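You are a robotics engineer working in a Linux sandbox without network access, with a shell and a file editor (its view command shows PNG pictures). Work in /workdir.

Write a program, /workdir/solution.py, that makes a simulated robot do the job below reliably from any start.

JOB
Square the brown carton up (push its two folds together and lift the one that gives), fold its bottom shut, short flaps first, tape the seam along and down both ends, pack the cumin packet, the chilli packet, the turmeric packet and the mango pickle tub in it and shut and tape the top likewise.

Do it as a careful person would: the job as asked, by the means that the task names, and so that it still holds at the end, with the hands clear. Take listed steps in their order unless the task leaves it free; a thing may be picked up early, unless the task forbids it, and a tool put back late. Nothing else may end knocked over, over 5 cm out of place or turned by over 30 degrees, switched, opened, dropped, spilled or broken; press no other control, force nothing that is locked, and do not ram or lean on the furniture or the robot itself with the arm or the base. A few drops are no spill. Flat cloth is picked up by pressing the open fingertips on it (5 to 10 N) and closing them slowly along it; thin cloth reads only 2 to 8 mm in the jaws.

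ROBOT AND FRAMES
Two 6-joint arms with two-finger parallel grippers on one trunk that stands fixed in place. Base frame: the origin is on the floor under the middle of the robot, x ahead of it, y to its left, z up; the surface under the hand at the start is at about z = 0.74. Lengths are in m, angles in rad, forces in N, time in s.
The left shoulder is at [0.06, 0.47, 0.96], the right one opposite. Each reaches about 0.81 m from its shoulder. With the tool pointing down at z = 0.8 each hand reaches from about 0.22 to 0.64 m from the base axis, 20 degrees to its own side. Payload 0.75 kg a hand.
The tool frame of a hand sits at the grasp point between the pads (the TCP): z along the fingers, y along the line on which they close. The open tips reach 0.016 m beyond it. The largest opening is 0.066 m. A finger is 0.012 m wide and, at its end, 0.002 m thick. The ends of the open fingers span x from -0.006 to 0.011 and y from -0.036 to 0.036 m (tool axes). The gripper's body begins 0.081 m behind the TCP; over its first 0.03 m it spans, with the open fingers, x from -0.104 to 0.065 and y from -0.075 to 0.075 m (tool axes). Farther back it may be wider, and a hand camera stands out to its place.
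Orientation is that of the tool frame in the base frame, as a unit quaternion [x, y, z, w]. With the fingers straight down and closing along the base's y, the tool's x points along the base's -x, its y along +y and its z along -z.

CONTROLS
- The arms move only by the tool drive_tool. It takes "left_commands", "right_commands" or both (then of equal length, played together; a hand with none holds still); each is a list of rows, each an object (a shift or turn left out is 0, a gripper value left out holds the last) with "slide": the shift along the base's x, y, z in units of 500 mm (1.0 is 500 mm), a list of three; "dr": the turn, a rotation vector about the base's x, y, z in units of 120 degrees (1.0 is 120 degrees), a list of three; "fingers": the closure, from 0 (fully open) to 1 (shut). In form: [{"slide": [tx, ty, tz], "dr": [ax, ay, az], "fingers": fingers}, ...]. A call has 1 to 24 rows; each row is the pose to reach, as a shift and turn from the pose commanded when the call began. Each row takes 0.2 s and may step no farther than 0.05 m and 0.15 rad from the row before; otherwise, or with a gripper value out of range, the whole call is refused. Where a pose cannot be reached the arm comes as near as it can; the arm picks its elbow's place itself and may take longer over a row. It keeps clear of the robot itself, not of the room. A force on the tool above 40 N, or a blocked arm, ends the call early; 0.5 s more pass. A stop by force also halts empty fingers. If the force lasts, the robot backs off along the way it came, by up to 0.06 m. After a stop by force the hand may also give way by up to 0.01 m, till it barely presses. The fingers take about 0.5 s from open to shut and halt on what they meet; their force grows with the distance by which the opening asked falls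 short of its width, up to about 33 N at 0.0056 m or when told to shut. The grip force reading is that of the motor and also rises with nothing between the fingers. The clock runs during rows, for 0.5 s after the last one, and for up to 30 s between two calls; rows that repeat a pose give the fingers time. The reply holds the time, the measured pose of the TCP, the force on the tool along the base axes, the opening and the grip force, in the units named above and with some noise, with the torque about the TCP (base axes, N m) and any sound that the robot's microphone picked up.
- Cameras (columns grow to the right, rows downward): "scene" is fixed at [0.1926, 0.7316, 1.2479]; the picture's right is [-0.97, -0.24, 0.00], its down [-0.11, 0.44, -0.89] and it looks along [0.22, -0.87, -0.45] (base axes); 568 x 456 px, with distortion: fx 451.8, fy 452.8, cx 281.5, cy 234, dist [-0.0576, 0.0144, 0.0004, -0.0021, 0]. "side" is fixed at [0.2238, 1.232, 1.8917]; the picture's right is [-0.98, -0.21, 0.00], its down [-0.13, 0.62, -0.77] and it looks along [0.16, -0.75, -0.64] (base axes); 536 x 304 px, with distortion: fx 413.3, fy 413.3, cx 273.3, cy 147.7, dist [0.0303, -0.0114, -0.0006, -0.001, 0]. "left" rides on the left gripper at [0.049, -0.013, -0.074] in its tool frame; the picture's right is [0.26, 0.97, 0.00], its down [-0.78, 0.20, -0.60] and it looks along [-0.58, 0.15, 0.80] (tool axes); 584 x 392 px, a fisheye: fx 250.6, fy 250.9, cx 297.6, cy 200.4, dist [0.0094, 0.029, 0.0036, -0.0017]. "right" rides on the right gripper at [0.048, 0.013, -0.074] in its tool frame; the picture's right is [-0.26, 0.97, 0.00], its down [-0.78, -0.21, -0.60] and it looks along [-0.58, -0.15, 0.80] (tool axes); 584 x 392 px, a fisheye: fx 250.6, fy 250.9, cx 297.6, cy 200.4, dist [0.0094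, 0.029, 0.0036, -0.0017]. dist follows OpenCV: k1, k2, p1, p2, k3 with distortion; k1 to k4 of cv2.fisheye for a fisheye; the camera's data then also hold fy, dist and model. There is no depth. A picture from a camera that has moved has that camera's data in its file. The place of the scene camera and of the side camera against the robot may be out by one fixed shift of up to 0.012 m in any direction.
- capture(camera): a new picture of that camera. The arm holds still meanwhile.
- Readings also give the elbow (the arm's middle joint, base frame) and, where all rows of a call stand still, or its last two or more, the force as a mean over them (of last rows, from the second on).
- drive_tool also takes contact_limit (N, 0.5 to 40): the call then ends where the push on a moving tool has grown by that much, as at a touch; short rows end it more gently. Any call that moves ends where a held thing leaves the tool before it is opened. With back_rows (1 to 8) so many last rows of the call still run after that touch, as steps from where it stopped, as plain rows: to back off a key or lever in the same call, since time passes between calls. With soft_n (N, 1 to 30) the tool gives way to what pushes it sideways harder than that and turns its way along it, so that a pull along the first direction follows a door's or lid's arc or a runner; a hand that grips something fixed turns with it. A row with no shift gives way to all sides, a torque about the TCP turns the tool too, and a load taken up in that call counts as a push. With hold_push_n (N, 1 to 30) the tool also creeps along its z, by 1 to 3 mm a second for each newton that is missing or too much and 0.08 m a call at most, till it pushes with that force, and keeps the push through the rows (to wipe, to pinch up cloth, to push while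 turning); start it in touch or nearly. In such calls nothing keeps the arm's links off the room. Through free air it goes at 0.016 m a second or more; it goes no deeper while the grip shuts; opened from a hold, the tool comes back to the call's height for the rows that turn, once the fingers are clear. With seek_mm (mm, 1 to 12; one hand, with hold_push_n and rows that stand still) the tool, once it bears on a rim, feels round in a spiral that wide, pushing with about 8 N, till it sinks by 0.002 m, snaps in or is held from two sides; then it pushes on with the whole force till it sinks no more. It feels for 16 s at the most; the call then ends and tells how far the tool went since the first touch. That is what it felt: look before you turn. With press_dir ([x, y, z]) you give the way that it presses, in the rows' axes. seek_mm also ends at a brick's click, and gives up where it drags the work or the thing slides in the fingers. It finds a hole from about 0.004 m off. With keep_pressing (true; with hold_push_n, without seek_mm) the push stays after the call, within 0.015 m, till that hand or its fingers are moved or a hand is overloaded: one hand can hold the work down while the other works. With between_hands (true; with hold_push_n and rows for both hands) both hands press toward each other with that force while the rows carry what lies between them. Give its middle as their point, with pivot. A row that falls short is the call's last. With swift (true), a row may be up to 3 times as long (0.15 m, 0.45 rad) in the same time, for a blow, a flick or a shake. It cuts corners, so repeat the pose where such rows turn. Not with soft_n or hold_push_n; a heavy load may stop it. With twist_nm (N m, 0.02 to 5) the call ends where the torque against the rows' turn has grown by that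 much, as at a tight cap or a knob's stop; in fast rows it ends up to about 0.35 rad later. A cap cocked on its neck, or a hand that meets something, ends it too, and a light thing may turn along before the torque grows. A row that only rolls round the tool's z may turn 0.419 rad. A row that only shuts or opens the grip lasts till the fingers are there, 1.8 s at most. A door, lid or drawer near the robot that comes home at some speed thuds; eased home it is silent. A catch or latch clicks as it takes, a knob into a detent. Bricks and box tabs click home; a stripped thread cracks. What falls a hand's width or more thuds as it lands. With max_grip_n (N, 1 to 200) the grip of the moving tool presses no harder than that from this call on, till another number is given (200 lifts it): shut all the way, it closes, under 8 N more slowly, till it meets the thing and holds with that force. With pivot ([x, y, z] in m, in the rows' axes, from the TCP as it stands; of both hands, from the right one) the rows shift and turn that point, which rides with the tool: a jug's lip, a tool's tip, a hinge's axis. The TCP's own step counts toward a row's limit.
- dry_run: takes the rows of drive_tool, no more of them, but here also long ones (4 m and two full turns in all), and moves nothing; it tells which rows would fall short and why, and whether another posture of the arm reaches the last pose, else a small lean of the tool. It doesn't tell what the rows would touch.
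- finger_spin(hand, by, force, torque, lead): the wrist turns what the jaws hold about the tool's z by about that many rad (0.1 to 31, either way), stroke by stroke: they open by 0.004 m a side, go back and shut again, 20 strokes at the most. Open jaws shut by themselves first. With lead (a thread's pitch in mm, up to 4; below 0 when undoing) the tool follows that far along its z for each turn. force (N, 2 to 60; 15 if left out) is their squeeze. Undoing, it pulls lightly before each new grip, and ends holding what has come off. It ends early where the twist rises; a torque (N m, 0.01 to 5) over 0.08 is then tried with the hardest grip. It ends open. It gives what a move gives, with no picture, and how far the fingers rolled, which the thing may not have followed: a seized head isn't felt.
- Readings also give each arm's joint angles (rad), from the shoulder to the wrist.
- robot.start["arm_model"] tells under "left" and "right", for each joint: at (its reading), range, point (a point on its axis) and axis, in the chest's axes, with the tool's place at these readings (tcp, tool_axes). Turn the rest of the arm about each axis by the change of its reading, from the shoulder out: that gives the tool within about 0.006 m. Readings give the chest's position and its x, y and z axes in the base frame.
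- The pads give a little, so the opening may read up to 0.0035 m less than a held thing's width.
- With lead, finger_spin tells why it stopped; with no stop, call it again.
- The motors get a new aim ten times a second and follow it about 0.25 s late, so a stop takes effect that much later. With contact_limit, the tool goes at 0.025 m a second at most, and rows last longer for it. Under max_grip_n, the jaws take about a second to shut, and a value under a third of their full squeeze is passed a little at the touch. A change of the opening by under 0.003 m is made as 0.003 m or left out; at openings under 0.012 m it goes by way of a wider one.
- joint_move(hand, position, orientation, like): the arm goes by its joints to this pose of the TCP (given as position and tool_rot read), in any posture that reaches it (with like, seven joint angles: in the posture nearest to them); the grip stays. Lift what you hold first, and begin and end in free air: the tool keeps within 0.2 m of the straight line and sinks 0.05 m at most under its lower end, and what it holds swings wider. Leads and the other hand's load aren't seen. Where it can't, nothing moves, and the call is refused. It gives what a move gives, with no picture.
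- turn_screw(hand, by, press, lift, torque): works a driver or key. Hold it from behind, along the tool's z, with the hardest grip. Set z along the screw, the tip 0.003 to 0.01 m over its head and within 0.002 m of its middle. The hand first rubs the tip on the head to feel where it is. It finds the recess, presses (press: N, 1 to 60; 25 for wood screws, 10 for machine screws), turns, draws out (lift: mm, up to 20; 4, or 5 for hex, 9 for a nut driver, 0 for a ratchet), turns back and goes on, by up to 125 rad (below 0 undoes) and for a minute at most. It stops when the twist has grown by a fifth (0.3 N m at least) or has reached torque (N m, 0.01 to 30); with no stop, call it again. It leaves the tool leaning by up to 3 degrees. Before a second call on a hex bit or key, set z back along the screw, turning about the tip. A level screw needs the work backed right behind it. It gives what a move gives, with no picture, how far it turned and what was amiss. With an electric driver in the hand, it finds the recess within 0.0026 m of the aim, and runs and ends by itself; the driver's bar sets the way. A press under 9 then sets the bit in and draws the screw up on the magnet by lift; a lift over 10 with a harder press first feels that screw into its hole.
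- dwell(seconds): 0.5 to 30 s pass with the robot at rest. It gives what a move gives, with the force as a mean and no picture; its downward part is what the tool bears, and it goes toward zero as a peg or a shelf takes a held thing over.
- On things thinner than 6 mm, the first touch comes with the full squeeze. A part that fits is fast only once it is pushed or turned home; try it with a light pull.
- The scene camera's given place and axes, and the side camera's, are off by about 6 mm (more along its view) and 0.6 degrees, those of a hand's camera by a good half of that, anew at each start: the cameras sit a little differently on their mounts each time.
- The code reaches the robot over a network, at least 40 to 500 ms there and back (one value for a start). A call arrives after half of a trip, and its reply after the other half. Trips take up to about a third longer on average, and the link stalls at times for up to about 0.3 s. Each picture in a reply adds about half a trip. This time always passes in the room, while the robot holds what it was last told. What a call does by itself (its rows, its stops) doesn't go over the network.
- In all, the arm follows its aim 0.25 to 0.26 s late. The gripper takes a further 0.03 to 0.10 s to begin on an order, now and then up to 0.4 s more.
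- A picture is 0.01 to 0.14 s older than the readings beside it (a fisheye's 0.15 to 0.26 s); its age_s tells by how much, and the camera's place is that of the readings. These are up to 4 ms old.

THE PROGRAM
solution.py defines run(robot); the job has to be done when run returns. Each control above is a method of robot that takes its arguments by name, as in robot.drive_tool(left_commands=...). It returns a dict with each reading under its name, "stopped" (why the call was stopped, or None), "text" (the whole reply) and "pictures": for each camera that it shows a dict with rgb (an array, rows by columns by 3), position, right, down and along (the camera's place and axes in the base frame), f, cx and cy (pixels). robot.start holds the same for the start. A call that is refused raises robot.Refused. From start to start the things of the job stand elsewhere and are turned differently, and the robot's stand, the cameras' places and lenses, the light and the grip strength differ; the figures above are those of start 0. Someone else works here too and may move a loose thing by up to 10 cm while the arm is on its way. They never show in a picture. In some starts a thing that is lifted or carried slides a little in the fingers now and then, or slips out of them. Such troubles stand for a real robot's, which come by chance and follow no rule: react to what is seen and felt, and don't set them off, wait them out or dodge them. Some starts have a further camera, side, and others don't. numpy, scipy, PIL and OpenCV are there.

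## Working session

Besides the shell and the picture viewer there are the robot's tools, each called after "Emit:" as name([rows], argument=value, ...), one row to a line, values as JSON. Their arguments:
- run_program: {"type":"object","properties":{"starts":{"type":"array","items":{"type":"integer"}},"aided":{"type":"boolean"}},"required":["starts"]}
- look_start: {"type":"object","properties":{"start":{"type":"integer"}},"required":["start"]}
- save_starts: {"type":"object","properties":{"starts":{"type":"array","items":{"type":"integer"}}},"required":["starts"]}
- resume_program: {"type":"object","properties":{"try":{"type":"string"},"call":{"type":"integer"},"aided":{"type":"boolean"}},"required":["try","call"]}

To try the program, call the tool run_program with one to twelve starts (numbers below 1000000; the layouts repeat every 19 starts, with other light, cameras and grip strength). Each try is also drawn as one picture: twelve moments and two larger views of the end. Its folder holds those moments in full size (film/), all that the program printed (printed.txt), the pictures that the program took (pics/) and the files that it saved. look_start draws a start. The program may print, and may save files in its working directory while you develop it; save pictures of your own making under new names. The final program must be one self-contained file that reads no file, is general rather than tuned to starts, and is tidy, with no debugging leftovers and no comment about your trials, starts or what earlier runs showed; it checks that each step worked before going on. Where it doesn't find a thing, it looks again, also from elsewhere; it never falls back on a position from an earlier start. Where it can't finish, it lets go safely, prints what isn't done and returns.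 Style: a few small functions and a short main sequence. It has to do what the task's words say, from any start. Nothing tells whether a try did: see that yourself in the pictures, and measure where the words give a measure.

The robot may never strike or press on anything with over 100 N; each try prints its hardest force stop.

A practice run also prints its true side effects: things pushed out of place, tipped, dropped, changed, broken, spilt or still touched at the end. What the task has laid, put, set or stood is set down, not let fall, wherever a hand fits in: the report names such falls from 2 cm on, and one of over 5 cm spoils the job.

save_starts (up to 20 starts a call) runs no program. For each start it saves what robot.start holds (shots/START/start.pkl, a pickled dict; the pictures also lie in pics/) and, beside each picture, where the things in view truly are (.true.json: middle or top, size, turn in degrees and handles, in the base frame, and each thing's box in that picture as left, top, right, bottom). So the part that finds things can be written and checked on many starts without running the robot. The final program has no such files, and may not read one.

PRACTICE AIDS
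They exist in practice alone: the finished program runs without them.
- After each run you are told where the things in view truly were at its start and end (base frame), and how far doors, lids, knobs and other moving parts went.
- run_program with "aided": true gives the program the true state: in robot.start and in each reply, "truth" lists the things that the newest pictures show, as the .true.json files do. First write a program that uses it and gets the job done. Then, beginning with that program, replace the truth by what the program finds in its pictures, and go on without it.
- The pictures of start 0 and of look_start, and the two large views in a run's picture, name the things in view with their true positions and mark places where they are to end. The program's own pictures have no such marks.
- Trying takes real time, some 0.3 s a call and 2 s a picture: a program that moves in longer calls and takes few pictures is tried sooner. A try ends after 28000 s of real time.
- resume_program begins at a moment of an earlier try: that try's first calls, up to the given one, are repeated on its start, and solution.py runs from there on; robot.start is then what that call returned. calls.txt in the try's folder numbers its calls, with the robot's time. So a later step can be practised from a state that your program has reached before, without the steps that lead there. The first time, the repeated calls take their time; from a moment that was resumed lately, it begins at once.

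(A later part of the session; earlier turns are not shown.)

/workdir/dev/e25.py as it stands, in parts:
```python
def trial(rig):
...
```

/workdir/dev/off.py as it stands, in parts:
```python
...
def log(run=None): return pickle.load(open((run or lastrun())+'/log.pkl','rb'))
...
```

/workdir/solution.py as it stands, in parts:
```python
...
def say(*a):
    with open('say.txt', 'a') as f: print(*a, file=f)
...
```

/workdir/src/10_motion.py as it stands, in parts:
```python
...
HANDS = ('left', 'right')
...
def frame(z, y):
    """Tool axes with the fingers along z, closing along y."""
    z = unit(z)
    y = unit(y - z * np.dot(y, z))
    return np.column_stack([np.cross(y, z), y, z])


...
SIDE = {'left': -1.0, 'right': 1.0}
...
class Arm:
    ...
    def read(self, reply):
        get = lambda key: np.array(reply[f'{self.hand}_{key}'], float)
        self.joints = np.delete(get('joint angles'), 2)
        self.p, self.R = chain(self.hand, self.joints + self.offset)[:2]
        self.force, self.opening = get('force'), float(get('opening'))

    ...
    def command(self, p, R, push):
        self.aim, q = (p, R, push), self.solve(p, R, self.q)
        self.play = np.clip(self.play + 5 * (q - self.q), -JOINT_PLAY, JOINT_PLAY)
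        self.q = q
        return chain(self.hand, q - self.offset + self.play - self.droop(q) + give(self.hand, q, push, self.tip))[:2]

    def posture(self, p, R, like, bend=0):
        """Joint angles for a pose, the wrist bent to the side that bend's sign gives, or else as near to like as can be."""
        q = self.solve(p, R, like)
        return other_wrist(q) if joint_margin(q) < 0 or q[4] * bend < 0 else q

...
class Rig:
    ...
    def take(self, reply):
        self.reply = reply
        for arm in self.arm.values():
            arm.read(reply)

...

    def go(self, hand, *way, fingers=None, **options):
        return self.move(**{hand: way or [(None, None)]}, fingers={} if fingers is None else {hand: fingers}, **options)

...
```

```bash
cd /workdir; cat dev/s4.py dev/s5.py dev/s6.py dev/e25.py dev/e18.py dev/e19.py dev/e22.py
```

```text
def put_gun(rig):
    g, G = MEMO['gun']; p = g + G @ GRIP; r = rig.arm['right']
    tipped = lambda a, dz=0, yaw=0: (p + Z * (dz + (turn(Y, a) @ (GRIP - NOSE) - GRIP + NOSE)[2]), turn(Z, yaw) @ G @ turn(Y, a) @ IN_GUN)
    rig.go('right', tipped(75, 0.12, -50), tipped(60, 0.04, -10), tipped(50, 0.02))
    rig.go('right', tipped(45), free=False, step=0.01); gunline()
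    r.carry(2.0, r.centre * 0, r.tip * 0)
    rig.go('right', tipped(30), tipped(15), tipped(5), tipped(0), free=False, step=0.015); gunline()
    r.carry()
    rig.go('right', fingers=0, free=False)
    rig.go('right', (p + Z * 0.04, None), (p + Z * 0.15, None), free=False); gunline()
def flip_pose(hand, mid, half, roll, yaw=0, f=0):
    s = SIDE[hand]; Q = turn(Z, yaw)
    R = Q @ turn(Y, roll) @ frame(s * Y, s * Z)
    return (*tipat(mid - Q @ Y * s * half, R), Q @ Y * s * f)
def flip(rig):
    c, yaw = box(); s = axes_of(yaw, X); yaw = np.degrees(np.arctan2(s[1], s[0]))
    mid = c + Z * 0.831
    P = lambda *L: [[flip_pose(h, *l) for l in L] for h in HANDS]
    BOTH[0] = True
    rig.travel(*P((mid + Z * 0.17, 0.15, 0, yaw)), fingers={'left': 0.7, 'right': 0.7}, bend=-1)
    rig.move(*P((mid, 0.11, 0, yaw)))
    rig.move(*P((mid, 0.078, 0, yaw, 8)), free=False, step=0.008)
    high = np.array([0.335, c[1], 0.905])
    rig.move(*P((mid + Z * 0.03, 0.078, 0, yaw, 8), (high, 0.078, -20, 0, 8)), free=False, step=0.015); say(box(), flaps())
    rig.move(*P((high, 0.078, -90, 0, 8)), free=False); say(box(), flaps())
    rig.move(*P((high, 0.078, -160, 0, 8), (high - Z * 0.05, 0.078, -180, 0, 8)), free=False, step=0.015); say(box(), flaps())
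    low = high * [1, 1, 0] + Z * 0.827
    rig.move(*P((low, 0.078, -180, 0, 8)), free=False, step=0.006)
    rig.move(*P((low, 0.11, -180, 0, 0), (low + Z * 0.17, 0.15, -180)), free=False, step=0.015); say(box(), flaps())
B4 = np.r_[0.0035, 0.0006, 0.001, 0.0045, -0.0079, -0.0003, -0.0046, -0.0048, 0.0044, 0.0475, -0.0306, 0.0172, 0.0014, 0.0018, -0.0016, -0.0016, -0.008, 0.0004, 0.0205, -0.002, 0.0142, -0.0186, -0.0606, 0.0473, np.zeros(12)]
def fix_state(rig):
    for a in rig.arm.values():
        if not hasattr(a, 'weight'): a.carry()
    rig.calibrate(B4, rig.certainty)
def straddle(hand, s, t, inner, roll, width, normal=Z, L=np.radians(50)):
    """inner fingertip touching the plane through inner; the outer finger lies toward -t, rolled up"""
    out = -SIDE[hand] * s
    f, up = -out * np.sin(L) - Z * np.cos(L), Z * np.sin(L) - out * np.cos(L)
    c = -t * np.cos(roll) + up * np.sin(roll)
    R = frame(f, c * np.sign(np.cross(t, f) @ up))
    reach = 0.0085 * abs(R[:, 0] @ normal) + 0.002 * max(c @ normal, 0)
    return tipat(inner + normal * reach + c * width / 2, R)
def fold_ends(rig, rim, side=1):
    c, yaw = box(); s = axes_of(yaw, Y); t = np.cross(s, Z) * side; c = c + Z * rim
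    def short(h, angle, off=0.0, radius=0.04, roll=np.radians(45), width=0.066):
        out, f = -SIDE[h] * s, np.radians(angle)
        along, normal = Z * np.cos(f) - out * np.sin(f), Z * np.sin(f) + out * np.cos(f)
        return straddle(h, s, t, c - Z * 0.004 + out * 0.107 - t * 0.038 + along * radius + normal * (0.002 + off), roll, width, normal)
    def long(h, angle, back=0):
        f = np.radians(angle); d = np.array([0.039 - 0.042 * np.sin(f) + 0.008 * np.cos(f), (0.042 * np.cos(f) + 0.003 + 0.003 * np.sin(f)) / np.sin(np.radians(50))])
        p, R = short(h, 97, roll=np.arctan2(d[1], d[0]), width=min(np.hypot(*d), 0.066))
        return (p - SIDE[h] * s * back, R), 1 - min(np.hypot(*d), 0.066) / 0.066
    go = lambda L, **k: rig.move(*[[short(h, *l) for l in L] for h in HANDS], **k)
    BOTH[0] = True
    rig.travel(*[[short(h, 0, 0.05, 0.09)] for h in HANDS], fingers={'left': 0, 'right': 0})
    go([(0, 0.05), (0, 0.012)])
    go([(an,) for an in np.linspace(5, 97, 7)], free=False, step=0.012); say(flaps(), box())
    for a, b in ((0, 20), (20, 40), (40, 58)):
        rig.move(*[[long(h, an)[0] for an in np.linspace(a, b, 3)[1:]] for h in HANDS], fingers={h: (long(h, a + 5)[1], long(h, b)[1]) for h in HANDS}, free=False, step=0.008, spin=0.08); say(flaps(), box())
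    rig.look('scene')
    rig.robot.dwell(seconds=2)
    rig.move(*[[long(h, 45, 0.005)[0]] for h in HANDS], fingers={h: long(h, 40)[1] for h in HANDS}, free=False, step=0.008); say(flaps(), box())
    rig.move(*[[(long(h, 45, 0.08)[0][0] + Z * 0.03, None)] for h in HANDS], free=False, step=0.02); say(flaps(), box())
def wall_pose(hand, middle, yaw, half, push=0):
    n = turn(Z, yaw) @ Y * SIDE[hand]
    return (*touching(frame(n * 0.574 - Z * 0.819, np.cross(Z, n)), middle - n * half, -n), n * push)
def shift(rig, rim, goal, start, end):
    """clamps the walls whose normal is nearest to Y turned by start; turns them to end"""
    c, yaw = box(); k = np.round((start - yaw) / 90); yaw += 90 * k; half = 0.109 if k % 2 else 0.079
    P = lambda *L: [[wall_pose(h, *l) for l in L] for h in HANDS]
    c, goal = c + Z * (rim - 0.035), goal + Z * (rim - 0.035)
    rig.travel(*P((c + Z * 0.13, yaw, half + 0.045)), fingers={'left': 0, 'right': 0})
    rig.move(*P((c, yaw, half + 0.018)))
    rig.move(*P((c, yaw, half - 0.006, 8)), free=False, step=0.008)
    gap = (rig.arm['left'].p - rig.arm['left'].aim[0] - rig.arm['right'].p + rig.arm['right'].aim[0]) @ turn(Z, yaw) @ Y
    half += gap / 2 - 0.006; say('half', half)
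    n = int(np.ceil(abs(end - yaw) / 12)) + 1
    rig.move(*P(*[(c + (goal - c) * u + Z * 0.008, yaw + (end - yaw) * u, half, 12) for u in np.linspace(0, 1, n + 1)], (goal, end, half, 12)), free=False, step=0.015)
    rig.move(*P((goal, end, half + 0.02), (goal + Z * 0.13, end, half + 0.04)), free=False, step=0.02)
    expect(goal * [1, 1, 0], end + 90 * k); say('shift', r3(goal), end, box(), flaps())
def swing(rig, rim, goal, start, end, depth=0.055):
    c, yaw = box(); start = yaw + 90 + 180 * np.round((start - yaw - 90) / 180)
    pose = lambda c, a, z: (c + turn(Z, a) @ X * 0.077 + Z * (rim + z), turn(Z, a - 90) @ frame(-Z, Y))
    rig.travel([pose(c, start, 0.115)], [([0.33, -0.27, 1.02], frame(-Z, Y))], fingers={'left': 0.2, 'right': 0})
    rig.go('left', pose(c, start, depth), step=0.015)
    rig.go('left', fingers=1, free=False)
    for U in (np.linspace(0.1, 0.5, 5), np.linspace(0.6, 1, 5)):
        rig.go('left', *[pose(c + (goal - c) * u, start + (end - start) * u, depth + 0.002) for u in U], free=False, step=0.015, spin=0.08); say('   ', box(), flaps())
    rig.go('left', fingers=0.3, free=False)
    rig.go('left', pose(goal, end, 0.12)); expect(goal, end + 90); say('   swung', goal, box(), flaps())
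def thing(name):
    t = TRUTH[name]; return np.array(t['centre']), t['yaw']
def tl(name): t = TRUTH[name]; say('   ', name, t['centre'], t['yaw'], t['tilt'], t['n'] == NCALL[0], box(), flaps())
def leaning(a, L): return frame(a * np.sin(np.radians(L)) - Z * np.cos(np.radians(L)), np.cross(Z, a))
def pick(rig, name, hand, L, rho=0, psi=0):
    c, yaw = thing(name); out = unit((c - shoulder(hand)) * [1, 1, 0]); tub = 'tub' in name
    a = out if tub else turn(Z, yaw) @ Y; a = a * np.sign(a @ out)
    rho = rho * np.sign(np.cross(a, -Z) @ out); b = turn(Z, psi * np.sign(np.cross(a, out)[2])) @ a
    R = turn(b, rho) @ leaning(b, L)
    tip = c * [1, 1, 0] + (a * 0.008 + Z * 0.786 if tub else a * 0.016 + Z * (0.762 - abs(rho) * 0.0002))
    p = tipat(tip, R)[0]; back = -R[:, 2]
    rig.travel(**{hand: [in_reach(hand, p + back * 0.08 + Z * 0.13, R)]}, fingers={hand: 0})
    rig.go(hand, (p + back * 0.08 + Z * 0.02, R), (p + back * 0.04, R)); rig.look(hand)
    rig.go(hand, (p, R), step=0.012)
    rig.go(hand, fingers=1, free=False, max_grip_n=15); tl(name)
    rig.go(hand, (p + Z * 0.03, R), step=0.012); tl(name)
    rig.go(hand, in_reach(hand, p + back * 0.08 + Z * 0.17, R)); tl(name); rig.look(hand)
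def place(rig, name, hand, along, across, tipz, push=0):
    c, yaw = box(); s = axes_of(yaw, Y); t = np.cross(s, Z) * np.sign(across); R = leaning(t, 25)
    at = lambda s_, t_, z: tipat(c + s * s_ + t * t_ + Z * z, leaning(t, np.interp(z, [0.9, 0.96], [25, 25 if across > 0 else 8])))
    T = abs(across); mid = 0.016 if 'packet' in name else 0.02
    rig.travel(**{hand: [at(along * 0.5, mid, 0.99)]})
    rig.go(hand, at(along * 0.5, mid, 0.96)); tl(name)
    rig.go(hand, at(along, mid, 0.915), at(along, T, 0.9), at(along, T, 0.84), free=False, step=0.015); tl(name)
    rig.go(hand, at(along, T, tipz + 0.01), free=False, step=0.015); tl(name)
    rig.go(hand, at(along, T, tipz), free=False, step=0.005); tl(name)
    rig.go(hand, fingers=0.05, free=False, max_grip_n=200); tl(name)
    if push:
        rig.go(hand, at(along, T, 0.805), free=False)
        rig.go(hand, at(-push * 0.012, T - 0.008, 0.805), fingers=1, free=False)
        rig.go(hand, at(-push * 0.012, T - 0.008, 0.774), free=False, step=0.01); tl(name)
        rig.go(hand, *[at(push * u, T - 0.008, 0.774) for u in np.linspace(-0.009, 0.015, 8)], fingers=(1, 0), free=False); tl(name)
        rig.go(hand, at(0, T - 0.008, 0.79), fingers=0.3, free=False)
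    rig.go(hand, at(along * (not push), T - 0.005, 0.85), at(0, T - 0.005, 0.9), at(0, mid, 0.96), at(0, mid, 0.98), free=False); tl(name)
def park(rig, hand): rig.travel(**{hand: [([0.3, -SIDE[hand] * 0.3, 1.02], frame(-Z, Y))]})
def trial(rig):
    swing(rig, 0.843, np.array([0.29, 0.0, 0]), 90, 0)
    pick(rig, 'cumin packet', 'left', 25); place(rig, 'cumin packet', 'left', 0.02, 0.044, 0.771, 1)
    pick(rig, 'chilli packet', 'left', 30, rho=12); place(rig, 'chilli packet', 'left', -0.02, 0.044, 0.771, -1); rig.look('left')
    park(rig, 'left')
    pick(rig, 'turmeric packet', 'right', 25, psi=15); place(rig, 'turmeric packet', 'right', 0, 0.046, 0.771)
    pick(rig, 'mango pickle tub', 'right', 25); place(rig, 'mango pickle tub', 'right', 0, -0.055, 0.7935); rig.look('right')
    park(rig, 'right'); rig.look('scene')
def trial(rig):
    r = rig.arm['right']; l = rig.arm['left']
    r.carry(4.2, IN_GUN.T @ ([0.03, -0.005, -0.005] - GRIP), IN_GUN.T @ (ROLLER - GRIP)); r.shift, r.twist = 0 * Z, np.eye(3)
    c, yaw = box(); y = c[1]; MEMO['in'] = gun_in_hand(rig)
    far, top, near = c[0] + 0.111 + 0.0115, 0.919 + 0.0115, c[0] - 0.107 - 0.0115
    go = lambda *L, **k: (rig.go('right', *[gun_at(rig, *l) for l in L], free=False, **k), rl(rig))
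    go(([far + 0.02, y, 0.89], 0), ([far + 0.015, y, 0.862], 0))
    go(([far, y, 0.862], 0, -X * 5), step=0.005)
    go(([far, y, 0.915], 0, -X * 5), step=0.008)
    go(([far - 0.003, y, top + 0.003], 0, -X * 1), ([far - 0.018, y, top + 0.004], 0, -X * 2), step=0.006)
    go(([far - 0.025, y, top - 0.002], 2, -Z * 10), ([far - 0.075, y, top - 0.002], 3, -Z * 10), step=0.008)
    R = turn(X, -40) @ turn(Y, -10) @ frame(-Z, Y)
    side = lambda z: touching(R, c + [0.0, 0.06, 0.919 + z], Z)
    rig.go('left', (l.p + Z * 0.02, None), free=False)
    rig.go('left', (l.p + [0, 0.08, 0.02], None), side(0.03), fingers=1)
    rig.go('left', side(0.005), (*side(0), -Z * 14), step=0.01, free=False)
    go(([near + 0.11, y, top - 0.002], 10, -Z * 10), step=0.01)
    go(([near + 0.06, y, top - 0.002], 25, -Z * 8), step=0.01, spin=0.06)
    go(([near + 0.025, y, top], 52, -Z * 6), step=0.01, spin=0.06)
    go(([near + 0.005, y, top], 54, -Z * 5), ([near - 0.008, y, top - 0.006], 54, -Z * 2), ([near - 0.006, y, top - 0.02], 54), step=0.005)
    go(([near, y, top - 0.022], 54, X * 5), step=0.006)
    go(([near, y, top - 0.068], 54, X * 5), step=0.006)
    for a in (46, 38, 30):
        go(([near, y, top - 0.068], a, X * 4), spin=0.05)
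        if 'snap' in rig.heard: break
    go(([near - 0.03, y, top - 0.06], 40), step=0.008)
    go(([near - 0.04, y, top + 0.05], 32), step=0.02)
    rig.move([(l.p + [0, 0.01, 0.05], None)], [(r.p + [0.1, -0.2, 0.0], None)], free=False); rig.look('scene')
    for tgt, v, d in (([-0.1, 0, 0.89], [-1, 0.3, 0.7], 0.2),):
        for a in (0, 30, -30, 60, -60, 90, -90):
            p, R = view_pose(c + tgt, v, d, turn(unit(v), a) @ np.cross(Z, v) * (-1))
            if joint_margin(joints_for('left', p, R, l.q)) > 0.1: break
        rig.travel([(l.p + Z * 0.05, l.R), (p, R)], fingers={'left': 0}); rig.look('left')
def trial(rig):
    c, yaw = box(); y = -0.044
    far, top, near = c[0] + 0.111 + 0.0115, 0.919 + 0.0115, 0.323 - 0.107 - 0.0115
    go = lambda *L, **k: (rig.go('right', *[gun_at(rig, *l) for l in L], free=False, **k), rl(rig))
    A = 54
    go(([near + 0.005, y, top], A, -Z * 5), ([near - 0.008, y, top - 0.006], A, -Z * 2), ([near - 0.006, y, top - 0.018], A), step=0.005)
    go(([near, y, top - 0.018], A, X * 9), step=0.006)
    go(([near, y, top - 0.03], A, X * 9), step=0.006)
    go(([near, y, top - 0.04], A, X * 9), step=0.006)
    A = 64
    go(([near, y, top - 0.04], A, X * 5), step=0.006)
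    go(([near, y, top - 0.055], A, X * 5), step=0.006)
    go(([near, y, top - 0.07], A, X * 9), step=0.006)
    for a in (46, 38, 30):
        go(([near, y, top - 0.068], a, X * 4), spin=0.05)
        if 'snap' in rig.heard: break
    go(([near - 0.03, y, top - 0.06], 40), ([near - 0.04, y, top + 0.05], 32), step=0.02)
    inspect_near(rig, c)
def trial(rig):
    fix_state(rig); l, r = rig.arm['left'], rig.arm['right']; rim = 0.916; QUIET[0] = True
    rig.move([(l.p + [0, 0.02, 0.1], None)], [(r.p + [0, -0.02, 0.1], None)])
    c, yaw = box(); s = axes_of(yaw, Y); a = np.cross(s, Z)
    def pose(h, angle, off=0.0, radius=0.05):
        inward = s * SIDE[h]; f = np.radians(angle)
        along, normal = Z * np.cos(f) + inward * np.sin(f), Z * np.sin(f) - inward * np.cos(f)
        t = np.radians(np.interp(angle, [0, 45, 125], [42, 36, 22]))
        R = turn(s, -12) @ frame(inward * np.sin(t) - Z * np.cos(t), s)
        return touching(R, c + Z * (rim - 0.004) - inward * 0.107 + a * 0.02 + along * radius + normal * (0.002 + off), normal) + (-normal * 3 * (off == 0),)
    go = lambda L, **k: rig.move(*[[pose(h, *l) for l in L] for h in HANDS], **k)
    rig.travel(*[[pose(h, 0, 0.04, 0.07)] for h in HANDS], fingers={'left': 1, 'right': 1})
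    go([(0, 0.015)])
    first = 5
    for most, hold in ((100, 1), (100, 10), (100, 30), (125, 1), (125, 25)):
        go([(an,) for an in np.linspace(first, most, 8)], free=False, step=0.013); first = 50
        rig.robot.dwell(seconds=hold); held = flaps()
        go([(85,), (68, 0.004), (45, 0.006)], free=False, step=0.02); f0 = flaps()
        rig.robot.dwell(seconds=6)
        say(most, hold, held, f0, flaps(), TRUTH['left wall']['now'])
```

```bash
cd /workdir; cat dev/off.py dev/fake.py dev/geo.py; python3 - <<'E'
import pickle
L=pickle.load(open('runs/041_start4/log.pkl','rb'))
e=[e for e in L if 'TRUTH' in e][-1]
print(L[-1]['n'],L[-1]['name'])
for k,v in e['TRUTH'].items(): print(k,{a:b for a,b in v.items() if a not in('name','box')})
E
tail -5 runs/041_start4/calls.txt
```

```text
import sys, glob, json, pickle, os
from PIL import Image
for _f in sorted(glob.glob('/workdir/src/[0-8]*.py')): exec(compile(open(_f).read(),_f,'exec'))
Cam=Camera
np.set_printoptions(linewidth=200,suppress=True,precision=4)
def r3(x, n=3): return np.round(np.asarray(x, float), n).tolist()
def loadpic(path):
    d = json.load(open(path.replace('.png', '.json'))); d['rgb'] = np.array(Image.open(path).convert('RGB')); return d
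def draw(cam, segs, scale=1.5, col=(255, 0, 255), img=None, gain=1.0):
    if img is None:
        img = cv2.resize(np.clip(cam.rgb * gain, 0, 255).astype(np.uint8), None, fx=scale, fy=scale, interpolation=cv2.INTER_CUBIC)
    for a, b in segs:
        P = np.linspace(a, b, 16); uv = (cam.project(P) + 0.5) * scale - 0.5
        if np.abs(uv).max() < 1e4: cv2.polylines(img, [np.round(uv * 16).astype(np.int32)], False, col, 1, cv2.LINE_AA, 4)
    return img
def sheet(imgs, out, cols=3):
    H = max(i.shape[0] for i in imgs); W = max(i.shape[1] for i in imgs); rows = (len(imgs) + cols - 1) // cols
    m = np.zeros((H * rows, W * cols, 3), np.uint8)
    for k, i in enumerate(imgs): m[(k // cols) * H:(k // cols) * H + i.shape[0], (k % cols) * W:(k % cols) * W + i.shape[1]] = i
    Image.fromarray(m).save(out)
def loop(P): return [(P[i], P[(i + 1) % len(P)]) for i in range(len(P))]
def lastrun(): return sorted(glob.glob('/workdir/runs/*'))[-1]
def rectify(cam, o, ex, ey, xr, yr, res=0.0004, gain=1.0, grid=0.02):
    xs = np.arange(xr[0], xr[1], res); ys = np.arange(yr[0], yr[1], res)
    X = np.asarray(o) + xs[None, :, None] * np.asarray(ex) + ys[:, None, None] * np.asarray(ey)
    uv = cam.project(X).astype(np.float32)
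    im = cv2.remap(np.clip(cam.rgb * gain, 0, 255).astype(np.uint8), uv[..., 0], uv[..., 1], cv2.INTER_CUBIC)
    if grid:
        ov = im.copy()
        for g in np.arange(np.ceil(xr[0] / grid), xr[1] / grid):
            i = int(round((g * grid - xr[0]) / res)); cv2.line(ov, (i, 0), (i, len(ys)), (255, 0, 0), 1)
        for g in np.arange(np.ceil(yr[0] / grid), yr[1] / grid):
            i = int(round((g * grid - yr[0]) / res)); cv2.line(ov, (0, i), (len(xs), i), (255, 0, 0), 1)
        im = cv2.addWeighted(im, 0.7, ov, 0.3, 0)
        for g in np.arange(np.ceil(xr[0] / grid), xr[1] / grid):
            cv2.putText(im, f'{g*grid*1000:.0f}', (int((g * grid - xr[0]) / res) + 1, 10), 0, 0.35, (255, 255, 0), 1)
        for g in np.arange(np.ceil(yr[0] / grid), yr[1] / grid):
            cv2.putText(im, f'{g*grid*1000:.0f}', (1, int((g * grid - yr[0]) / res) - 1), 0, 0.35, (255, 255, 0), 1)
    return im
def plot(series, w=260, h=200, title='', rng=None):
    im = np.full((h, w, 3), 255, np.uint8); A = np.vstack([np.c_[x, y] for x, y in series])
    lo, hi = (A.min(0), A.max(0)) if rng is None else (np.array(rng[0]), np.array(rng[1]))
    T = lambda P: ((P - lo) / (hi - lo + 1e-9) * [w - 20, -(h - 30)] + [10, h - 10]).astype(np.int32)
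    cv2.line(im, tuple(T(np.array([lo[0], 0]))), tuple(T(np.array([hi[0], 0]))), (200, 200, 200))
    for (x, y), c in zip(series, [(255, 0, 0), (0, 150, 0), (0, 0, 255), (200, 120, 0), (150, 0, 150), (0, 150, 150)] * 5):
        P = T(np.c_[x, y]); cv2.polylines(im, [P], False, c, 1, cv2.LINE_AA)
        for p in P: cv2.circle(im, tuple(p), 1, c, -1)
    cv2.putText(im, f'{title} y {lo[1]:.3g}..{hi[1]:.3g}', (2, 12), 0, 0.4, (0, 0, 0), 1)
    return im

def log(run=None): return pickle.load(open((run or lastrun())+'/log.pkl','rb'))
def shots(run=None, out='/workdir/tmp/a.png', cols=3, scale=0.9, sel=None, cams=None, gain=1.4):
    P=[e for e in log(run) if e['cam'] and (cams is None or e['cam'] in cams)]
    if sel is not None: P=[P[i] for i in sel] if not isinstance(sel,slice) else P[sel]
    ims=[]
    for e in P:
        im=draw(Cam(e['pic']),[],scale,gain=gain); cv2.putText(im,f"#{e['n']} {e['cam']}",(4,14),0,0.5,(255,255,0),1); ims.append(im)
    sheet(ims,out,cols)
def truth(s):
    T = {}
    for f in glob.glob(f'/workdir/shots/{s}/pics/*.true.json'): T.update({t['name'].replace('brown carton ', ''): t for t in json.load(open(f))['things']})
    return T
def flat_truth(T):
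    t = T['inside']
    yaw = t['yaw'] + 90
    return np.array(t['top']) * [1, 1, 0] + turn(Z, yaw) @ X * 0.0447, yaw
# offline dry run of solution.py from its RESUME state: checks joints, prints margins
import sys, pickle, base64, os, numpy as np
os.chdir('/workdir/tmp')
src = open('/workdir/solution.py').read(); G = {}; exec(compile(src, 'solution.py', 'exec'), G)
from scipy.spatial.transform import Rotation
HANDS = G['HANDS']; exec(open('/workdir/dev/geo.py').read(), G); W = {h: 0.066 for h in HANDS}; G['OBST'] = {}
class Fake:
    Refused = ValueError
    def __init__(s, start): s.start = start; s.o = dict(start); s.o.pop('truth', None); s.n = 0; s.rig = None
    def out(s):
        for h, a in s.rig.arm.items():
            s.o[h + '_position'] = a.aim[0]; s.o[h + '_tool_rot'] = Rotation.from_matrix(a.aim[1]).as_quat(); s.o[h + '_joint angles'] = np.insert(a.q, 2, 0)
        return dict(s.o, stopped=None, text='')
    def drive_tool(s, **k):
        s.o['time_s'] += 0.7 + 0.2 * len(k.get('left_commands') or k.get('right_commands')); return s.out()
    def dwell(s, seconds): s.o['time_s'] += seconds; return s.out()
    def capture(s, camera): return dict(s.out(), pictures=pickle.load(open('/workdir/shots/0/start.pkl', 'rb'))['pictures'])
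run, call = sys.argv[1], int(sys.argv[2])
L = pickle.load(open(f'/workdir/runs/{run}/log.pkl', 'rb'))
F = Fake(dict([e for e in L if e['n'] <= call and 'left_position' in e['o']][-1]['o']))
Rig, Arm = G['Rig'], G['Arm']; init = Rig.__init__
def ini(s, r): init(s, r); F.rig = s
Rig.__init__ = ini
Q = {h: [] for h in HANDS}; cmd = Arm.command
def c2(s, *a):
    q0 = s.q; o = cmd(s, *a); Q[s.hand].append((s.q, np.abs(s.q - q0).max())); return o
Arm.command = c2
fol = Rig.follow
def f2(s, paths, *a, **k):
    for h in Q: Q[h].clear()
    q0 = {h: s.arm[h].q for h in HANDS}
    for h, f in (a[0] if a else k.get('fingers', {})).items(): W[h] = 0.066 * (1 - np.min(f))
    o = fol(s, paths, *a, **k); line = f"#{G['NCALL'][0]} {F.o['time_s']:.0f}s"; bad = False
    for h in paths:
        q = np.array([x[0] for x in Q[h]]); m = min(G['joint_margin'](x) for x in q); d = max(x[1] for x in Q[h])
        line += f" {h[0]} m{m:.2f} d{d:.2f} {np.round(q[-1], 1).tolist()}"; bad |= m < 0.1 or d > 0.3
    worst = {}
    for i in range(max(len(v) for v in Q.values())):
        B = {}
        for h in HANDS:
            q = Q[h][i][0] if Q[h] else q0[h]; B[h] = G['arm_blocks'](h, q, W[h])
            if h == 'right' and s.arm[h].weight > 3:
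                p, R = G['chain'](h, q)[:2]; Rg = R @ G['IN_GUN'].T; B[h].update(G['put'](G['GUNB'], p - Rg @ G['GRIP'], Rg))
        cand = {'LR': G['bdist'](B['left'], B['right'])}
        for h in paths:
            own = {k: v for k, v in B[h].items() if k != 'upper'}
            cand[h[0]] = G['bdist']({k: v for k, v in own.items() if k[:2] != 'f0'}, G['ROOM'])
            if G['OBST']: cand[h[0] + 'o'] = G['bdist']({k: v for k, v in own.items() if k[:2] not in ('f0', 'f1') and k != 'roller'}, G['OBST'])
        for kk, v in cand.items(): worst[kk] = min(worst.get(kk, v), v)
    for kk, v in worst.items():
        if v[0] < (0.03 if kk == 'LR' else 0.012): line += f" [{kk} {v[0]*1000:.0f} {v[1]}/{v[2]}]"; bad = True
    if bad or len(sys.argv) > 3: print(line, '<<<' * int(bad))
    return o
Rig.follow = f2; G['say'] = lambda *a: None; G['note'] = lambda *a: None
G['expect'] = lambda c, yaw: G['TRUTH'].update(inside=dict(top=list(c), yaw=yaw))
if 'GRIP' in G: G['gun_in_hand'] = lambda rig: (G['IN_GUN'].T @ (G['ROLLER'] - G['GRIP']), G['IN_GUN'].T)
G['run'](F); print('end', F.o['time_s'])
def aabb(x, y, z): return block([np.mean(x), np.mean(y), np.mean(z)], np.eye(3), [abs(np.diff(v)[0]) for v in (x, y, z)])
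def hand_blocks(w):
    B = {'body': aabb((-0.032, 0.032), (-0.075, 0.075), (-0.081, -0.11)), 'motor': aabb((-0.035, 0.035), (-0.03, 0.03), (-0.11, -0.22)),
         'd405': aabb((-0.104, -0.06), (-0.021, 0.021), (-0.096, -0.135)), 'bracket': aabb((-0.065, -0.03), (-0.012, 0.012), (-0.115, -0.135)),
         'fish': aabb((0.04, 0.065), (-0.025, 0.025), (-0.07, -0.1))}
    for s in (-1, 1):
        for k, (z0, z1) in enumerate(((0.016, 0.004), (0.004, -0.012), (-0.012, -0.035), (-0.035, -0.081))):
            d = 0.016 - (z0 + z1) / 2
            B[f'f{k}{"+-"[s < 0]}'] = aabb((-0.006 - d * 0.25, 0.011 + d * 0.15), (s * w / 2, s * (w / 2 + 0.002 + min(d * 0.5, 0.04))), (z0, z1))
    return B
GUNB = {'handle': aabb((-0.153, -0.035), (-0.028, -0.006), (-0.018, 0.018)), 'roll': aabb((-0.012, 0.084), (-0.04, 0.056), (-0.025, 0.027)),
        'plate': aabb((-0.04, 0.13), (-0.06, -0.02), (-0.029, -0.025)), 'roller': aabb((0.131, 0.151), (-0.061, -0.041), (-0.025, 0.025))}
_S = np.array([p + (1,) for p in product(np.linspace(-1, 1, 5), repeat=3) if max(map(abs, p)) == 1])
def bdist(A, B):
    best = (9, '', '')
    for P, Q in ((A, B), (B, A)):
        pts = np.array([_S @ b.T for b in P.values()])
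        for kb, b in Q.items():
            h = np.linalg.norm(b[:, :3], axis=0); d = np.abs((pts - b[:, 3]) @ (b[:, :3] / h)) - h
            d = (np.linalg.norm(np.maximum(d, 0), axis=-1) + np.minimum(d.max(-1), 0)).min(1); i = d.argmin()
            if d[i] < best[0]: best = (d[i], list(P)[i], kb) if P is A else (d[i], kb, list(P)[i])
    return best
def put(B, p, R): return {k: placed(b[None], p, R)[0] for k, b in B.items()}
def arm_blocks(hand, q, w):
    p, R, ax, pt = chain(hand, q); B = put(hand_blocks(w), p, R)
    for k, (a, b) in {'fore': (pt[2], pt[3]), 'upper': (pt[1], pt[2])}.items(): B[k] = block((a + b) / 2, frame(b - a, ax[1]), (0.06, 0.07, np.linalg.norm(b - a) + 0.04))
    return B
ROOM = {'platform': aabb((-0.3, 0.18), (-0.8, 0.8), (0.5, 0.833)), 'table': aabb((0.21, 0.9), (-0.9, 0.5), (0.6, 0.74))}
133 capture
brown carton {'centre': [0.334, -0.113, 0.792], 'size': [0.21, 0.101, 0.004], 'yaw': 178.0, 'tilt': 90, 'foot_top_z': [0.742, 0.843], 'n': 132}
cumin packet {'centre': [0.566, 0.149, 0.758], 'size': [0.048, 0.085, 0.036], 'yaw': -139.0, 'tilt': 0, 'foot_top_z': [0.74, 0.776], 'n': 132}
inside {'top': [0.266, -0.041, 0.912], 'size': [0.198, 0.138], 'yaw': -78.0, 'n': 129}
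chilli packet {'centre': [0.566, 0.027, 0.758], 'size': [0.048, 0.085, 0.036], 'yaw': -84.0, 'tilt': 0, 'foot_top_z': [0.74, 0.776], 'n': 132}
turmeric packet {'centre': [0.535, -0.048, 0.758], 'size': [0.048, 0.085, 0.036], 'yaw': -87.0, 'tilt': 0, 'foot_top_z': [0.74, 0.776], 'n': 132}
mango pickle tub {'centre': [0.61, -0.126, 0.774], 'size': [0.052, 0.052, 0.068], 'yaw': 177.0, 'tilt': 0, 'foot_top_z': [0.74, 0.808], 'n': 132}
blue tape gun {'centre': [0.468, -0.26, 0.769], 'size': [0.307, 0.125, 0.058], 'yaw': 1.0, 'tilt': 0, 'foot_top_z': [0.74, 0.798], 'handles': [[0.375, -0.28, 0.769]], 'n': 132}
back bottom flap {'centre': [0.331, 0.003, 0.742], 'handles': [[0.296, -0.026, 0.742]], 'moves': 'turns', 'axis': [-1.0, 0.04, 0.0], 'pivot': [0.333, 0.041, 0.742], 'now': 90.1, 'shut_open': [90.0, 0.0], 'n': 132}
back wall {'centre': [0.333, 0.041, 0.792], 'moves': 'turns', 'axis': [0.0, 0.0, -1.0], 'pivot': [0.228, 0.043, 0.792], 'now': 92.6, 'shut_open': [90.0, 0.0], 'n': 132}
left bottom flap {'centre': [0.402, -0.04, 0.746], 'handles': [[0.372, -0.016, 0.745]], 'moves': 'turns', 'axis': [-0.01, 1.0, 0.0], 'pivot': [0.44, -0.039, 0.746], 'now': 89.9, 'shut_open': [90.0, 0.0], 'n': 132}
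right bottom flap {'centre': [0.265, -0.032, 0.746], 'handles': [[0.295, -0.055, 0.745]], 'moves': 'turns', 'axis': [0.01, -1.0, 0.0], 'pivot': [0.226, -0.032, 0.746], 'now': 89.9, 'shut_open': [90.0, 0.0], 'n': 132}
front bottom flap {'centre': [0.335, -0.074, 0.742], 'handles': [[0.37, -0.046, 0.742]], 'moves': 'turns', 'axis': [1.0, -0.04, 0.0], 'pivot': [0.334, -0.113, 0.742], 'now': 90.2, 'shut_open': [90.0, 0.0], 'n': 132}
left wall {'centre': [0.44, -0.039, 0.792], 'moves': 'turns', 'axis': [0.0, 0.0, -1.0], 'pivot': [0.438, 0.036, 0.792], 'now': 87.4, 'shut_open': [90.0, 0.0], 'n': 132}
right wall {'centre': [0.226, -0.032, 0.792], 'moves': 'turns', 'axis': [0.0, 0.0, -1.0], 'pivot': [0.229, -0.107, 0.792], 'now': 87.4, 'shut_open': [90.0, 0.0], 'n': 132}
back top flap {'centre': [0.333, 0.04, 0.881], 'handles': [[0.333, 0.04, 0.911]], 'moves': 'turns', 'axis': [1.0, -0.04, 0.0], 'pivot': [0.333, 0.041, 0.843], 'now': 1.2, 'shut_open': [90.0, 0.0], 'n': 132}
left top flap {'centre': [0.44, -0.039, 0.877], 'handles': [[0.44, -0.039, 0.907]], 'moves': 'turns', 'axis': [0.01, -1.0, 0.0], 'pivot': [0.44, -0.039, 0.839], 'now': 0.0, 'shut_open': [90.0, 0.0], 'n': 132}
front top flap {'centre': [0.322, -0.119, 0.778], 'handles': [[0.322, -0.118, 0.748]], 'moves': 'turns', 'axis': [1.0, -0.01, 0.0], 'pivot': [0.322, -0.121, 0.816], 'now': 2.8, 'shut_open': [90.0, 0.0], 'n': 94}
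right top flap {'centre': [0.226, -0.032, 0.877], 'handles': [[0.226, -0.032, 0.907]], 'moves': 'turns', 'axis': [-0.01, 1.0, 0.0], 'pivot': [0.226, -0.032, 0.839], 'now': -0.0, 'shut_open': [90.0, 0.0], 'n': 132}
carton leaflet {'centre': [0.78, -0.093, 0.873], 'size': [0.42, 0.193, 0.265], 'yaw': -98.0, 'tilt': 0, 'foot_top_z': [0.74, 1.005], 'n': 49}
duster {'centre': [0.433, -0.534, 0.76], 'corners': [[0.347, -0.514, 0.756], [0.383, -0.63, 0.756], [0.543, -0.487, 0.762], [0.48, -0.448, 0.769]], 'top_z': 0.796, 'own_corners': [[0.391, -0.571, 0.744], [0.347, -0.514, 0.756], [0.522, -0.511, 0.744], [0.496, -0.57, 0.745]], 'lies_open': 0.24, 'n': 122}
129 256.1 s drive_tool
130 260.2 s drive_tool
131 261.9 s drive_tool
132 265.8 s drive_tool
133 265.9 s capture
```

```bash
cd /workdir; cat dev/cal.py dev/cal3.py dev/e15.py; head -8 runs/046_start4/say.txt | cut -c1-260
```

```text
exec(open('/workdir/dev/off.py').read())
def brown(cam, blocks):
    uv = np.mgrid[4:cam.rgb.shape[1]:8, 4:cam.rgb.shape[0]:8].reshape(2, -1).T
    t = cam.tint[uv[:, 1], uv[:, 0]]; ok = struck(blocks, cam.p, cam.p + cam.rays(uv)) & (np.abs(t - [0.22, 0.33]).max(1) < 0.17) & (cam.light[uv[:, 1], uv[:, 0]] > 25)
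    ref = np.median(t[ok], 0); d = cam.tint - ref
    return np.minimum((0.2 - np.maximum(np.abs(d.sum(2)), 1.2 * np.abs(d[..., 0] - d[..., 1]))) / 0.15, (cam.light - 12) / 8).astype(np.float32), ref
def fit6(cam, blocks):
    like, ref = brown(cam, blocks); ol = Outline(cam, like); x = np.zeros(6); sig = np.array([.02] * 3 + [.06] * 3)
    proj = lambda x, P: cam.pixels((P - cam.p - x[:3]) @ (rotmat(x[3:]) @ cam.R))
    for gate in (25, 20, 14, 10, 7, 5, 4, 3, 3):
        i, sp, n = silhouette(blocks, cam.p + x[:3]); P = np.einsum('nij,nj->ni', blocks[i], sp)
        u = proj(x, P); N = unit(proj(x, P + n * 0.0005) - u); m, ok = ol.match(u, N, gate)
        f = lambda x: np.r_[((proj(x, P[ok]) - m[ok]) * N[ok]).sum(1) / (gate / 4), x / sig * 0.5]
        r = least_squares(f, x, loss='soft_l1', x_scale=sig); x = r.x
    C = np.linalg.inv(r.jac.T @ r.jac)
    return x, C, ok, u, r.fun[:-6] * gate / 4, ref, ol
if __name__ == '__main__':
  out = {}
  for s in (4, 1, 7):
    o, yaw = flat_truth(truth(s)); B = lying_carton(o, yaw); ims = []
    for e in log(f'runs/031_start{s}'):
        if 'left_position' in e['o']: last = e['o']
        if not e['cam']: continue
        cam = Cam(e['pic']); x, C, ok, u, res, ref, ol = fit6(cam, B); h = e['cam']
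        p = np.array(last[h + '_position']); dt = x[:3] + rotmat(x[3:]) @ (p - cam.p) - (p - cam.p)
        q = np.delete(last[h + '_joint angles'], 2)
        out.setdefault((s, h), []).append(dict(x=x, C=C, q=q, p=p, cp=cam.p, cR=cam.R, ok=ok.mean(), n=e['n'], F=last[h + '_force']))
        if 0: print(s, h[0], r3(q, 1), 'tcp', r3(dt * 1000, 0), 'rot', r3(np.degrees(x[3:]), 1), f'ok {ok.mean():.2f} rms {res.std():.2f} m {res.mean():.2f}', r3(ref, 2), r3(np.sqrt(np.diag(C))[:3].max() * 1000, 1))
        im = draw(cam, [], 0.6, gain=1.3)
        for a, k in zip(u, ok): cv2.circle(im, tuple(np.int32(np.clip(a * 0.6, -999, 999))), 1, (0, 255, 0) if k else (255, 0, 0), -1)
        ims.append(im)
    sheet(ims[::2], f'tmp/c{s}.png', 4)
  pickle.dump(out, open('tmp/cal.pkl', 'wb'))
exec(open('/workdir/dev/cal.py').read().split('if __name__')[0])
import time
class R0:
    def __init__(s): s.bias, s.certainty = np.zeros(36), np.diag(BIAS_SPREAD ** -2.0)
    def calibrate(s, b, c): s.bias, s.certainty = b, c
def cams(run):
    out = []
    for e in log(run):
        if 'left_position' in e['o']: last = e['o']
        if e['cam']: out.append(Camera(e['pic'], e['cam'], np.delete(last[e['cam'] + '_joint angles'], 2) if e['cam'] in HANDS else None))
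    return out
if __name__ == '__main__':
  B0 = {}
  for s in (4, 1, 7):
    o, yaw = flat_truth(truth(s)); C = cams(f'runs/031_start{s}'); rig = R0()
    shape = lambda v: lying_carton(v[:2], v[2], v[3]) + np.outer([0, 0, v[4]], [0, 0, 0, 1])
    g = np.array([o[0] + 0.005, o[1] - 0.005, yaw + 1, 2, 0]); t = time.time()
    ol = [Outline(c, brown(c, shape(g))[0]) for c in C]
    v, sh = fit(rig, shape, g, [0.02, 0.02, 5, 1, 0.002], ol, learn=True)
    print(s, f'{time.time() - t:.1f}s', r3((v[:2] - o[:2]) * 1000, 1), r3(v[2] - yaw, 2), r3(v[3:], 4), r3(sh.min(), 2))
    for h in HANDS:
        b = rig.bias[BIAS[h]]; print('  ', h, r3(b[:3] * 1000, 1), r3(np.degrees(b[3:]), 1))
        W = np.array([np.r_[c.p - c.pose(rig.bias)[0], rotvec(c.R @ c.pose(rig.bias)[1].T)] for c in C if c.name == h])
        print('     wobble', r3(W[:, :3].std(0) * 1000, 1), r3(np.degrees(W[:, 3:].std(0)), 2))
    B0[s] = rig.bias, rig.certainty
  pickle.dump(B0, open('tmp/bias.pkl', 'wb'))
def trial(rig):
    QUIET[0] = True
    rng = np.random.default_rng(1); t = TRUTH['inside']
    c = np.array(t['top']) * [1, 1, 0] + turn(Z, t['yaw'] + 90) @ [0.045, -0.075, 0.75]
    park = lambda h: [([0.30, -SIDE[h] * 0.42, 1.0], frame(-Z, Y))]
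    for h in HANDS:
        rig.travel(**{o: park(o) for o in HANDS if o != h}, fingers={o: 0 for o in HANDS})
        n = 0
        while n < 16:
            az, el, d = np.radians(-SIDE[h] * rng.uniform(20, 200)), np.radians(rng.uniform(35, 88)), rng.uniform(0.27, 0.36)
            R = frame(-v, turn(Z, rng.uniform(-120, 120)) @ Y) @ turn(Y, 22)
            p = c + v * d - R @ [0.049, 0, -0.074]
            q = joints_for(h, p, R, rig.arm[h].q)
            if joint_margin(q) < 0.3 or p[2] < 0.88 or p[0] < 0.2 or abs(q[3]) > 2 or q[2] > 2.6 or (p - 0.2 * R[:, 2])[2] < 1.0 or abs(q[4]) < 0.15: continue
            if rig.travel(**{h: [(p, R)]}): say('stop', rig.reply['text'][-400:]); continue
            rig.look(h); n += 1
#133 269s L [0.336,-0.016,0.94] e[1,66,46] 70d F[-3,8,-0] o53 R [0.33,-0.27,1.02] e[-2,32,-8] 109d F[2,-3,-4] o66 C [0.334, -0.113, 0.792] 178 90  right hand out of reach, approached as far as the arm can: row 12 (row 12: the arm can't take that pose from this
#134 273s L [0.341,-0.025,0.898] e[1,-5,3] 1d F[-10,17,-1] o53 C [0.334, -0.113, 0.792] 178 90   
#135 273s L [0.341,-0.025,0.898] e[1,-1,-6] 1d F[6,-12,2] o0 C [0.334, -0.113, 0.792] 178 90   
#136 275s L [0.355,-0.012,0.9] e[-0,1,-5] 1d F[11,-20,0] o0 C [0.334, -0.113, 0.792] 178 90   
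    (array([ 0.266, -0.041,  0.   ]), -78.0) {'back bottom': 90, 'front bottom': 90, 'right bottom': 90, 'left bottom': 90, 'front top': 3}
#137 277s L [0.367,0,0.9] e[-0,1,-3] 1d F[11,-18,0] o0 C [0.334, -0.113, 0.792] 178 90   
    (array([ 0.266, -0.041,  0.   ]), -78.0) {'back bottom': 90, 'front bottom': 90, 'right bottom': 90, 'left bottom': 90, 'front top': 3}
#138 278s L [0.367,0,0.9] e[-1,2,-4] 1d F[11,-19,-0] o46 C [0.334, -0.113, 0.792] 178 90   
```

```bash
cd /workdir; python3 - <<'E'
import pickle
L=pickle.load(open('runs/046_start4/log.pkl','rb'))
e=L[0]
print(e['o']['text'][:1500])
import numpy as np
L0=pickle.load(open('runs/041_start4/log.pkl','rb'))
o=[x for x in L0 if 'left_position' in x['o']][-1]['o']
print(o['left_joint angles'],o['right_joint angles'])
print(len(e['kw']['left_commands']))
E
head -3 runs/046_start4/calls.txt; grep -n "" runs/046_start4/calls.txt | sed -n 130,138p
```

```text
time_s: 269.3
left_position: [0.3393, 0.0529, 0.9831]
left_tool_rot: [0.819, 0.4, 0.12, 0.394]
left_force: [-2.8, 7.6, -0.3]
left_ft_torque: [-0.07, -0.04, -0.14]
left_opening: 0.053
left_gripper_force: 0.0
left_joint angles: [1.049, 0.096, 0.0, 1.953, -0.599, 0.307, -0.684]
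left_elbow: [0.1041, 0.3939, 1.253]
right_position: [0.3389, -0.2508, 1.0098]
right_tool_rot: [0.625, -0.591, 0.067, -0.506]
right_force: [1.6, -2.6, -4.1]
right_ft_torque: [0.06, -0.06, 0.15]
right_opening: 0.0655
right_gripper_force: 0.1
right_joint angles: [0.653, -0.463, 0.0, 2.553, -0.888, -0.031, -0.072]
right_elbow: [-0.0041, -0.5189, 1.2551]
right hand out of reach, approached as far as the arm can: row 12 (row 12: the arm can't take that pose from this posture; short by 0.003 m and 0.087 rad)
left joints allow a turn about the tool's z of: [2.269, -3.665]
right joints allow a turn about the tool's z of: [3.491, -3.665]
chest position: [-0.0, -0.0, 0.96]
chest axes: [[1.0, 0.0, 0.0], [0.0, 1.0, 0.0], [0.0, 0.0, 1.0]]
stops so far: 2, the hardest at 40 N
[0.492, 0.227, 0.0, 2.253, -1.223, -1.258, -0.981] [0.206, 0.152, 0.0, 2.358, -1.374, -1.367, -1.004]
24
1 4.1 s drive_tool
2 5.1 s drive_tool
3 6.3 s drive_tool
130:130 260.2 s drive_tool
131:131 261.9 s drive_tool
132:132 265.8 s drive_tool
133:133 269.3 s drive_tool
134:134 272.6 s drive_tool
135:135 273.4 s drive_tool
136:136 275.2 s drive_tool
137:137 276.9 s drive_tool
138:138 278.1 s drive_tool
```

```bash
cd /workdir; python3 - <<'E'
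s=open('src/10_motion.py').read()
s=s.replace('''    def go(self, hand, *way''','''    def flip_wrist(self, hand, p, R, bend):
        """Goes by the joints to a pose with the wrist bent to the given side."""
        arm = self.arm[hand]
        arm.q = arm.posture(p, R, arm.q * [1, 1, 1, 0, 0, 0] + [0, 0, 0, 0, bend, 0], bend)
        arm.sent = arm.command(p, R, np.zeros(3))
        self.take(self.robot.joint_move(hand=hand, position=arm.sent[0].tolist(), like=np.insert(arm.q - arm.offset, 2, 0).tolist(),
                                        orientation=Rotation.from_matrix(arm.sent[1]).as_quat().tolist()))

    def go(self, hand, *way''')
open('src/10_motion.py','w').write(s)
s=open('dev/s1.py').read()
s=s.replace('''    t = TRUTH['inside']
    return np.array(t['top']) * [1, 1, 0], t['yaw']''','''    t = TRUTH['inside']; f, b = TRUTH['brown carton'], TRUTH.get('back wall')
    if b and min(f['n'], b['n']) > t['n']: return np.round((np.array(f['centre']) + b['centre']) / 2 * [1, 1, 0], 3), f['yaw']
    return np.array(t['top']) * [1, 1, 0], t['yaw']''')
open('dev/s1.py','w').write(s)
s=open('dev/e25.py').read()
s=s.replace('''def trial(rig):
''','''def trial(rig):
    for h in HANDS:
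        rig.flip_wrist(h, np.array([0.33, -SIDE[h] * 0.25, 1.03]), frame(-Z, Y), 1); say(rig.reply['text'][:900]); rig.go(h)
''')
open('dev/e25.py','w').write(s)
E
./mk.sh -r 041_start4 132 dev/h2.py dev/s1.py dev/s2.py dev/s3.py dev/s4.py dev/s5.py dev/s6.py dev/e25.py
```

```text
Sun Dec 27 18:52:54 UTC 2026
```

Emit:
resume_program(try="041_start4", call=132, aided=true)

```text
start 4: the program ran to its end; ended at 416 s after 88 calls; force stops 0; side effects: none; picture: runs/047_start4/film.png
truly, at the start (base frame, m): brown carton middle [0.324, 0.039, 0.742], turned -80.0 degrees; cumin packet middle [0.566, 0.149, 0.758], turned -139.0 degrees; brown carton inside top [0.28, 0.032, 0.818], turned -80.0 degrees; chilli packet middle [0.566, 0.027, 0.758], turned -84.0 degrees; turmeric packet middle [0.535, -0.048, 0.758], turned -87.0 degrees; mango pickle tub middle [0.61, -0.126, 0.774], turned 177.0 degrees; brown carton back wall middle [0.349, -0.108, 0.751], turned to 178.0 degrees (shut 90.0, open 0.0); brown carton back bottom flap middle [0.261, -0.123, 0.751], turned to 0.0 degrees (shut 90.0, open 0.0); brown carton back top flap middle [0.437, -0.093, 0.751], turned to 0.0 degrees (shut 90.0, open 0.0); brown carton front bottom flap middle [0.236, 0.024, 0.742], turned to 0.0 degrees (shut 90.0, open 0.0); brown carton left wall middle [0.319, 0.069, 0.748], turned to 2.0 degrees (shut 90.0, open 0.0); brown carton left bottom flap middle [0.235, 0.055, 0.748], turned to 0.0 degrees (shut 90.0, open 0.0); brown carton front top flap middle [0.411, 0.054, 0.742], turned to 0.0 degrees (shut 90.0, open 0.0); blue tape gun middle [0.453, -0.262, 0.769], turned -3.0 degrees; brown carton left top flap middle [0.402, 0.083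, 0.748], turned to 0.0 degrees (shut 90.0, open 0.0)
truly, at the end (base frame, m): brown carton middle [0.215, 0.014, 0.792], turned 90.0 degrees; cumin packet middle [0.322, 0.079, 0.765], turned -95.0 degrees; brown carton inside top [0.291, 0.014, 0.748], turned 90.0 degrees; chilli packet middle [0.575, 0.016, 0.758], turned -83.0 degrees; turmeric packet middle [0.546, -0.05, 0.758], turned -82.0 degrees; mango pickle tub middle [0.243, 0.011, 0.778], turned -35.0 degrees; brown carton right top flap middle [0.291, 0.124, 0.877], turned to -0.0 degrees (shut 90.0, open 0.0); brown carton left top flap middle [0.291, -0.09, 0.877], turned to 0.0 degrees (shut 90.0, open 0.0); brown carton right wall middle [0.291, 0.124, 0.792], turned to 87.4 degrees (shut 90.0, open 0.0); brown carton left wall middle [0.291, -0.09, 0.792], turned to 87.4 degrees (shut 90.0, open 0.0); brown carton back top flap middle [0.369, 0.02, 0.881], turned to -0.9 degrees (shut 90.0, open 0.0); blue tape gun middle [0.468, -0.26, 0.769], turned 1.0 degrees; brown carton front top flap middle [0.215, 0.014, 0.881], turned to 0.1 degrees (shut 90.0, open 0.0); brown carton right bottom flap middle [0.293, 0.086, 0.745], turned to 89.8 degrees (shut 90.0, open 0.0); brown carton back wall middle [0.368, 0.02, 0.792], turned to 92.6 degrees (shut 90.0, open 0.0); brown carton left bottom flap middle [0.29, -0.052, 0.745], turned to 89.8 degrees (shut 90.0, open 0.0)
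truly, parts that move: brown carton back wall turns from 90 (shut) to 0 (open) degrees: 178 at the start, 92.6 to 178 on the way, 92.6 at the end; brown carton back bottom flap turns from 90 (shut) to 0 (open) degrees: 0 at the start, 0 to 90.1 on the way, 90 at the end; brown carton back top flap turns from 90 (shut) to 0 (open) degrees: 0 at the start, -1.9 to 1.2 on the way, -0.9 at the end; brown carton front bottom flap turns from 90 (shut) to 0 (open) degrees: 0 at the start, 0 to 90.2 on the way, 90.1 at the end; brown carton left wall turns from 90 (shut) to 0 (open) degrees: 2 at the start, 2 to 87.4 on the way, 87.4 at the end; brown carton left bottom flap turns from 90 (shut) to 0 (open) degrees: 0 at the start, 0 to 89.9 on the way, 89.8 at the end; brown carton front top flap turns from 90 (shut) to 0 (open) degrees: 0 at the start, 0 to 0.4 on the way, 0.1 at the end; brown carton left top flap turns from 90 (shut) to 0 (open) degrees: 0 at the start, 0 to 0 on the way, 0 at the end
```

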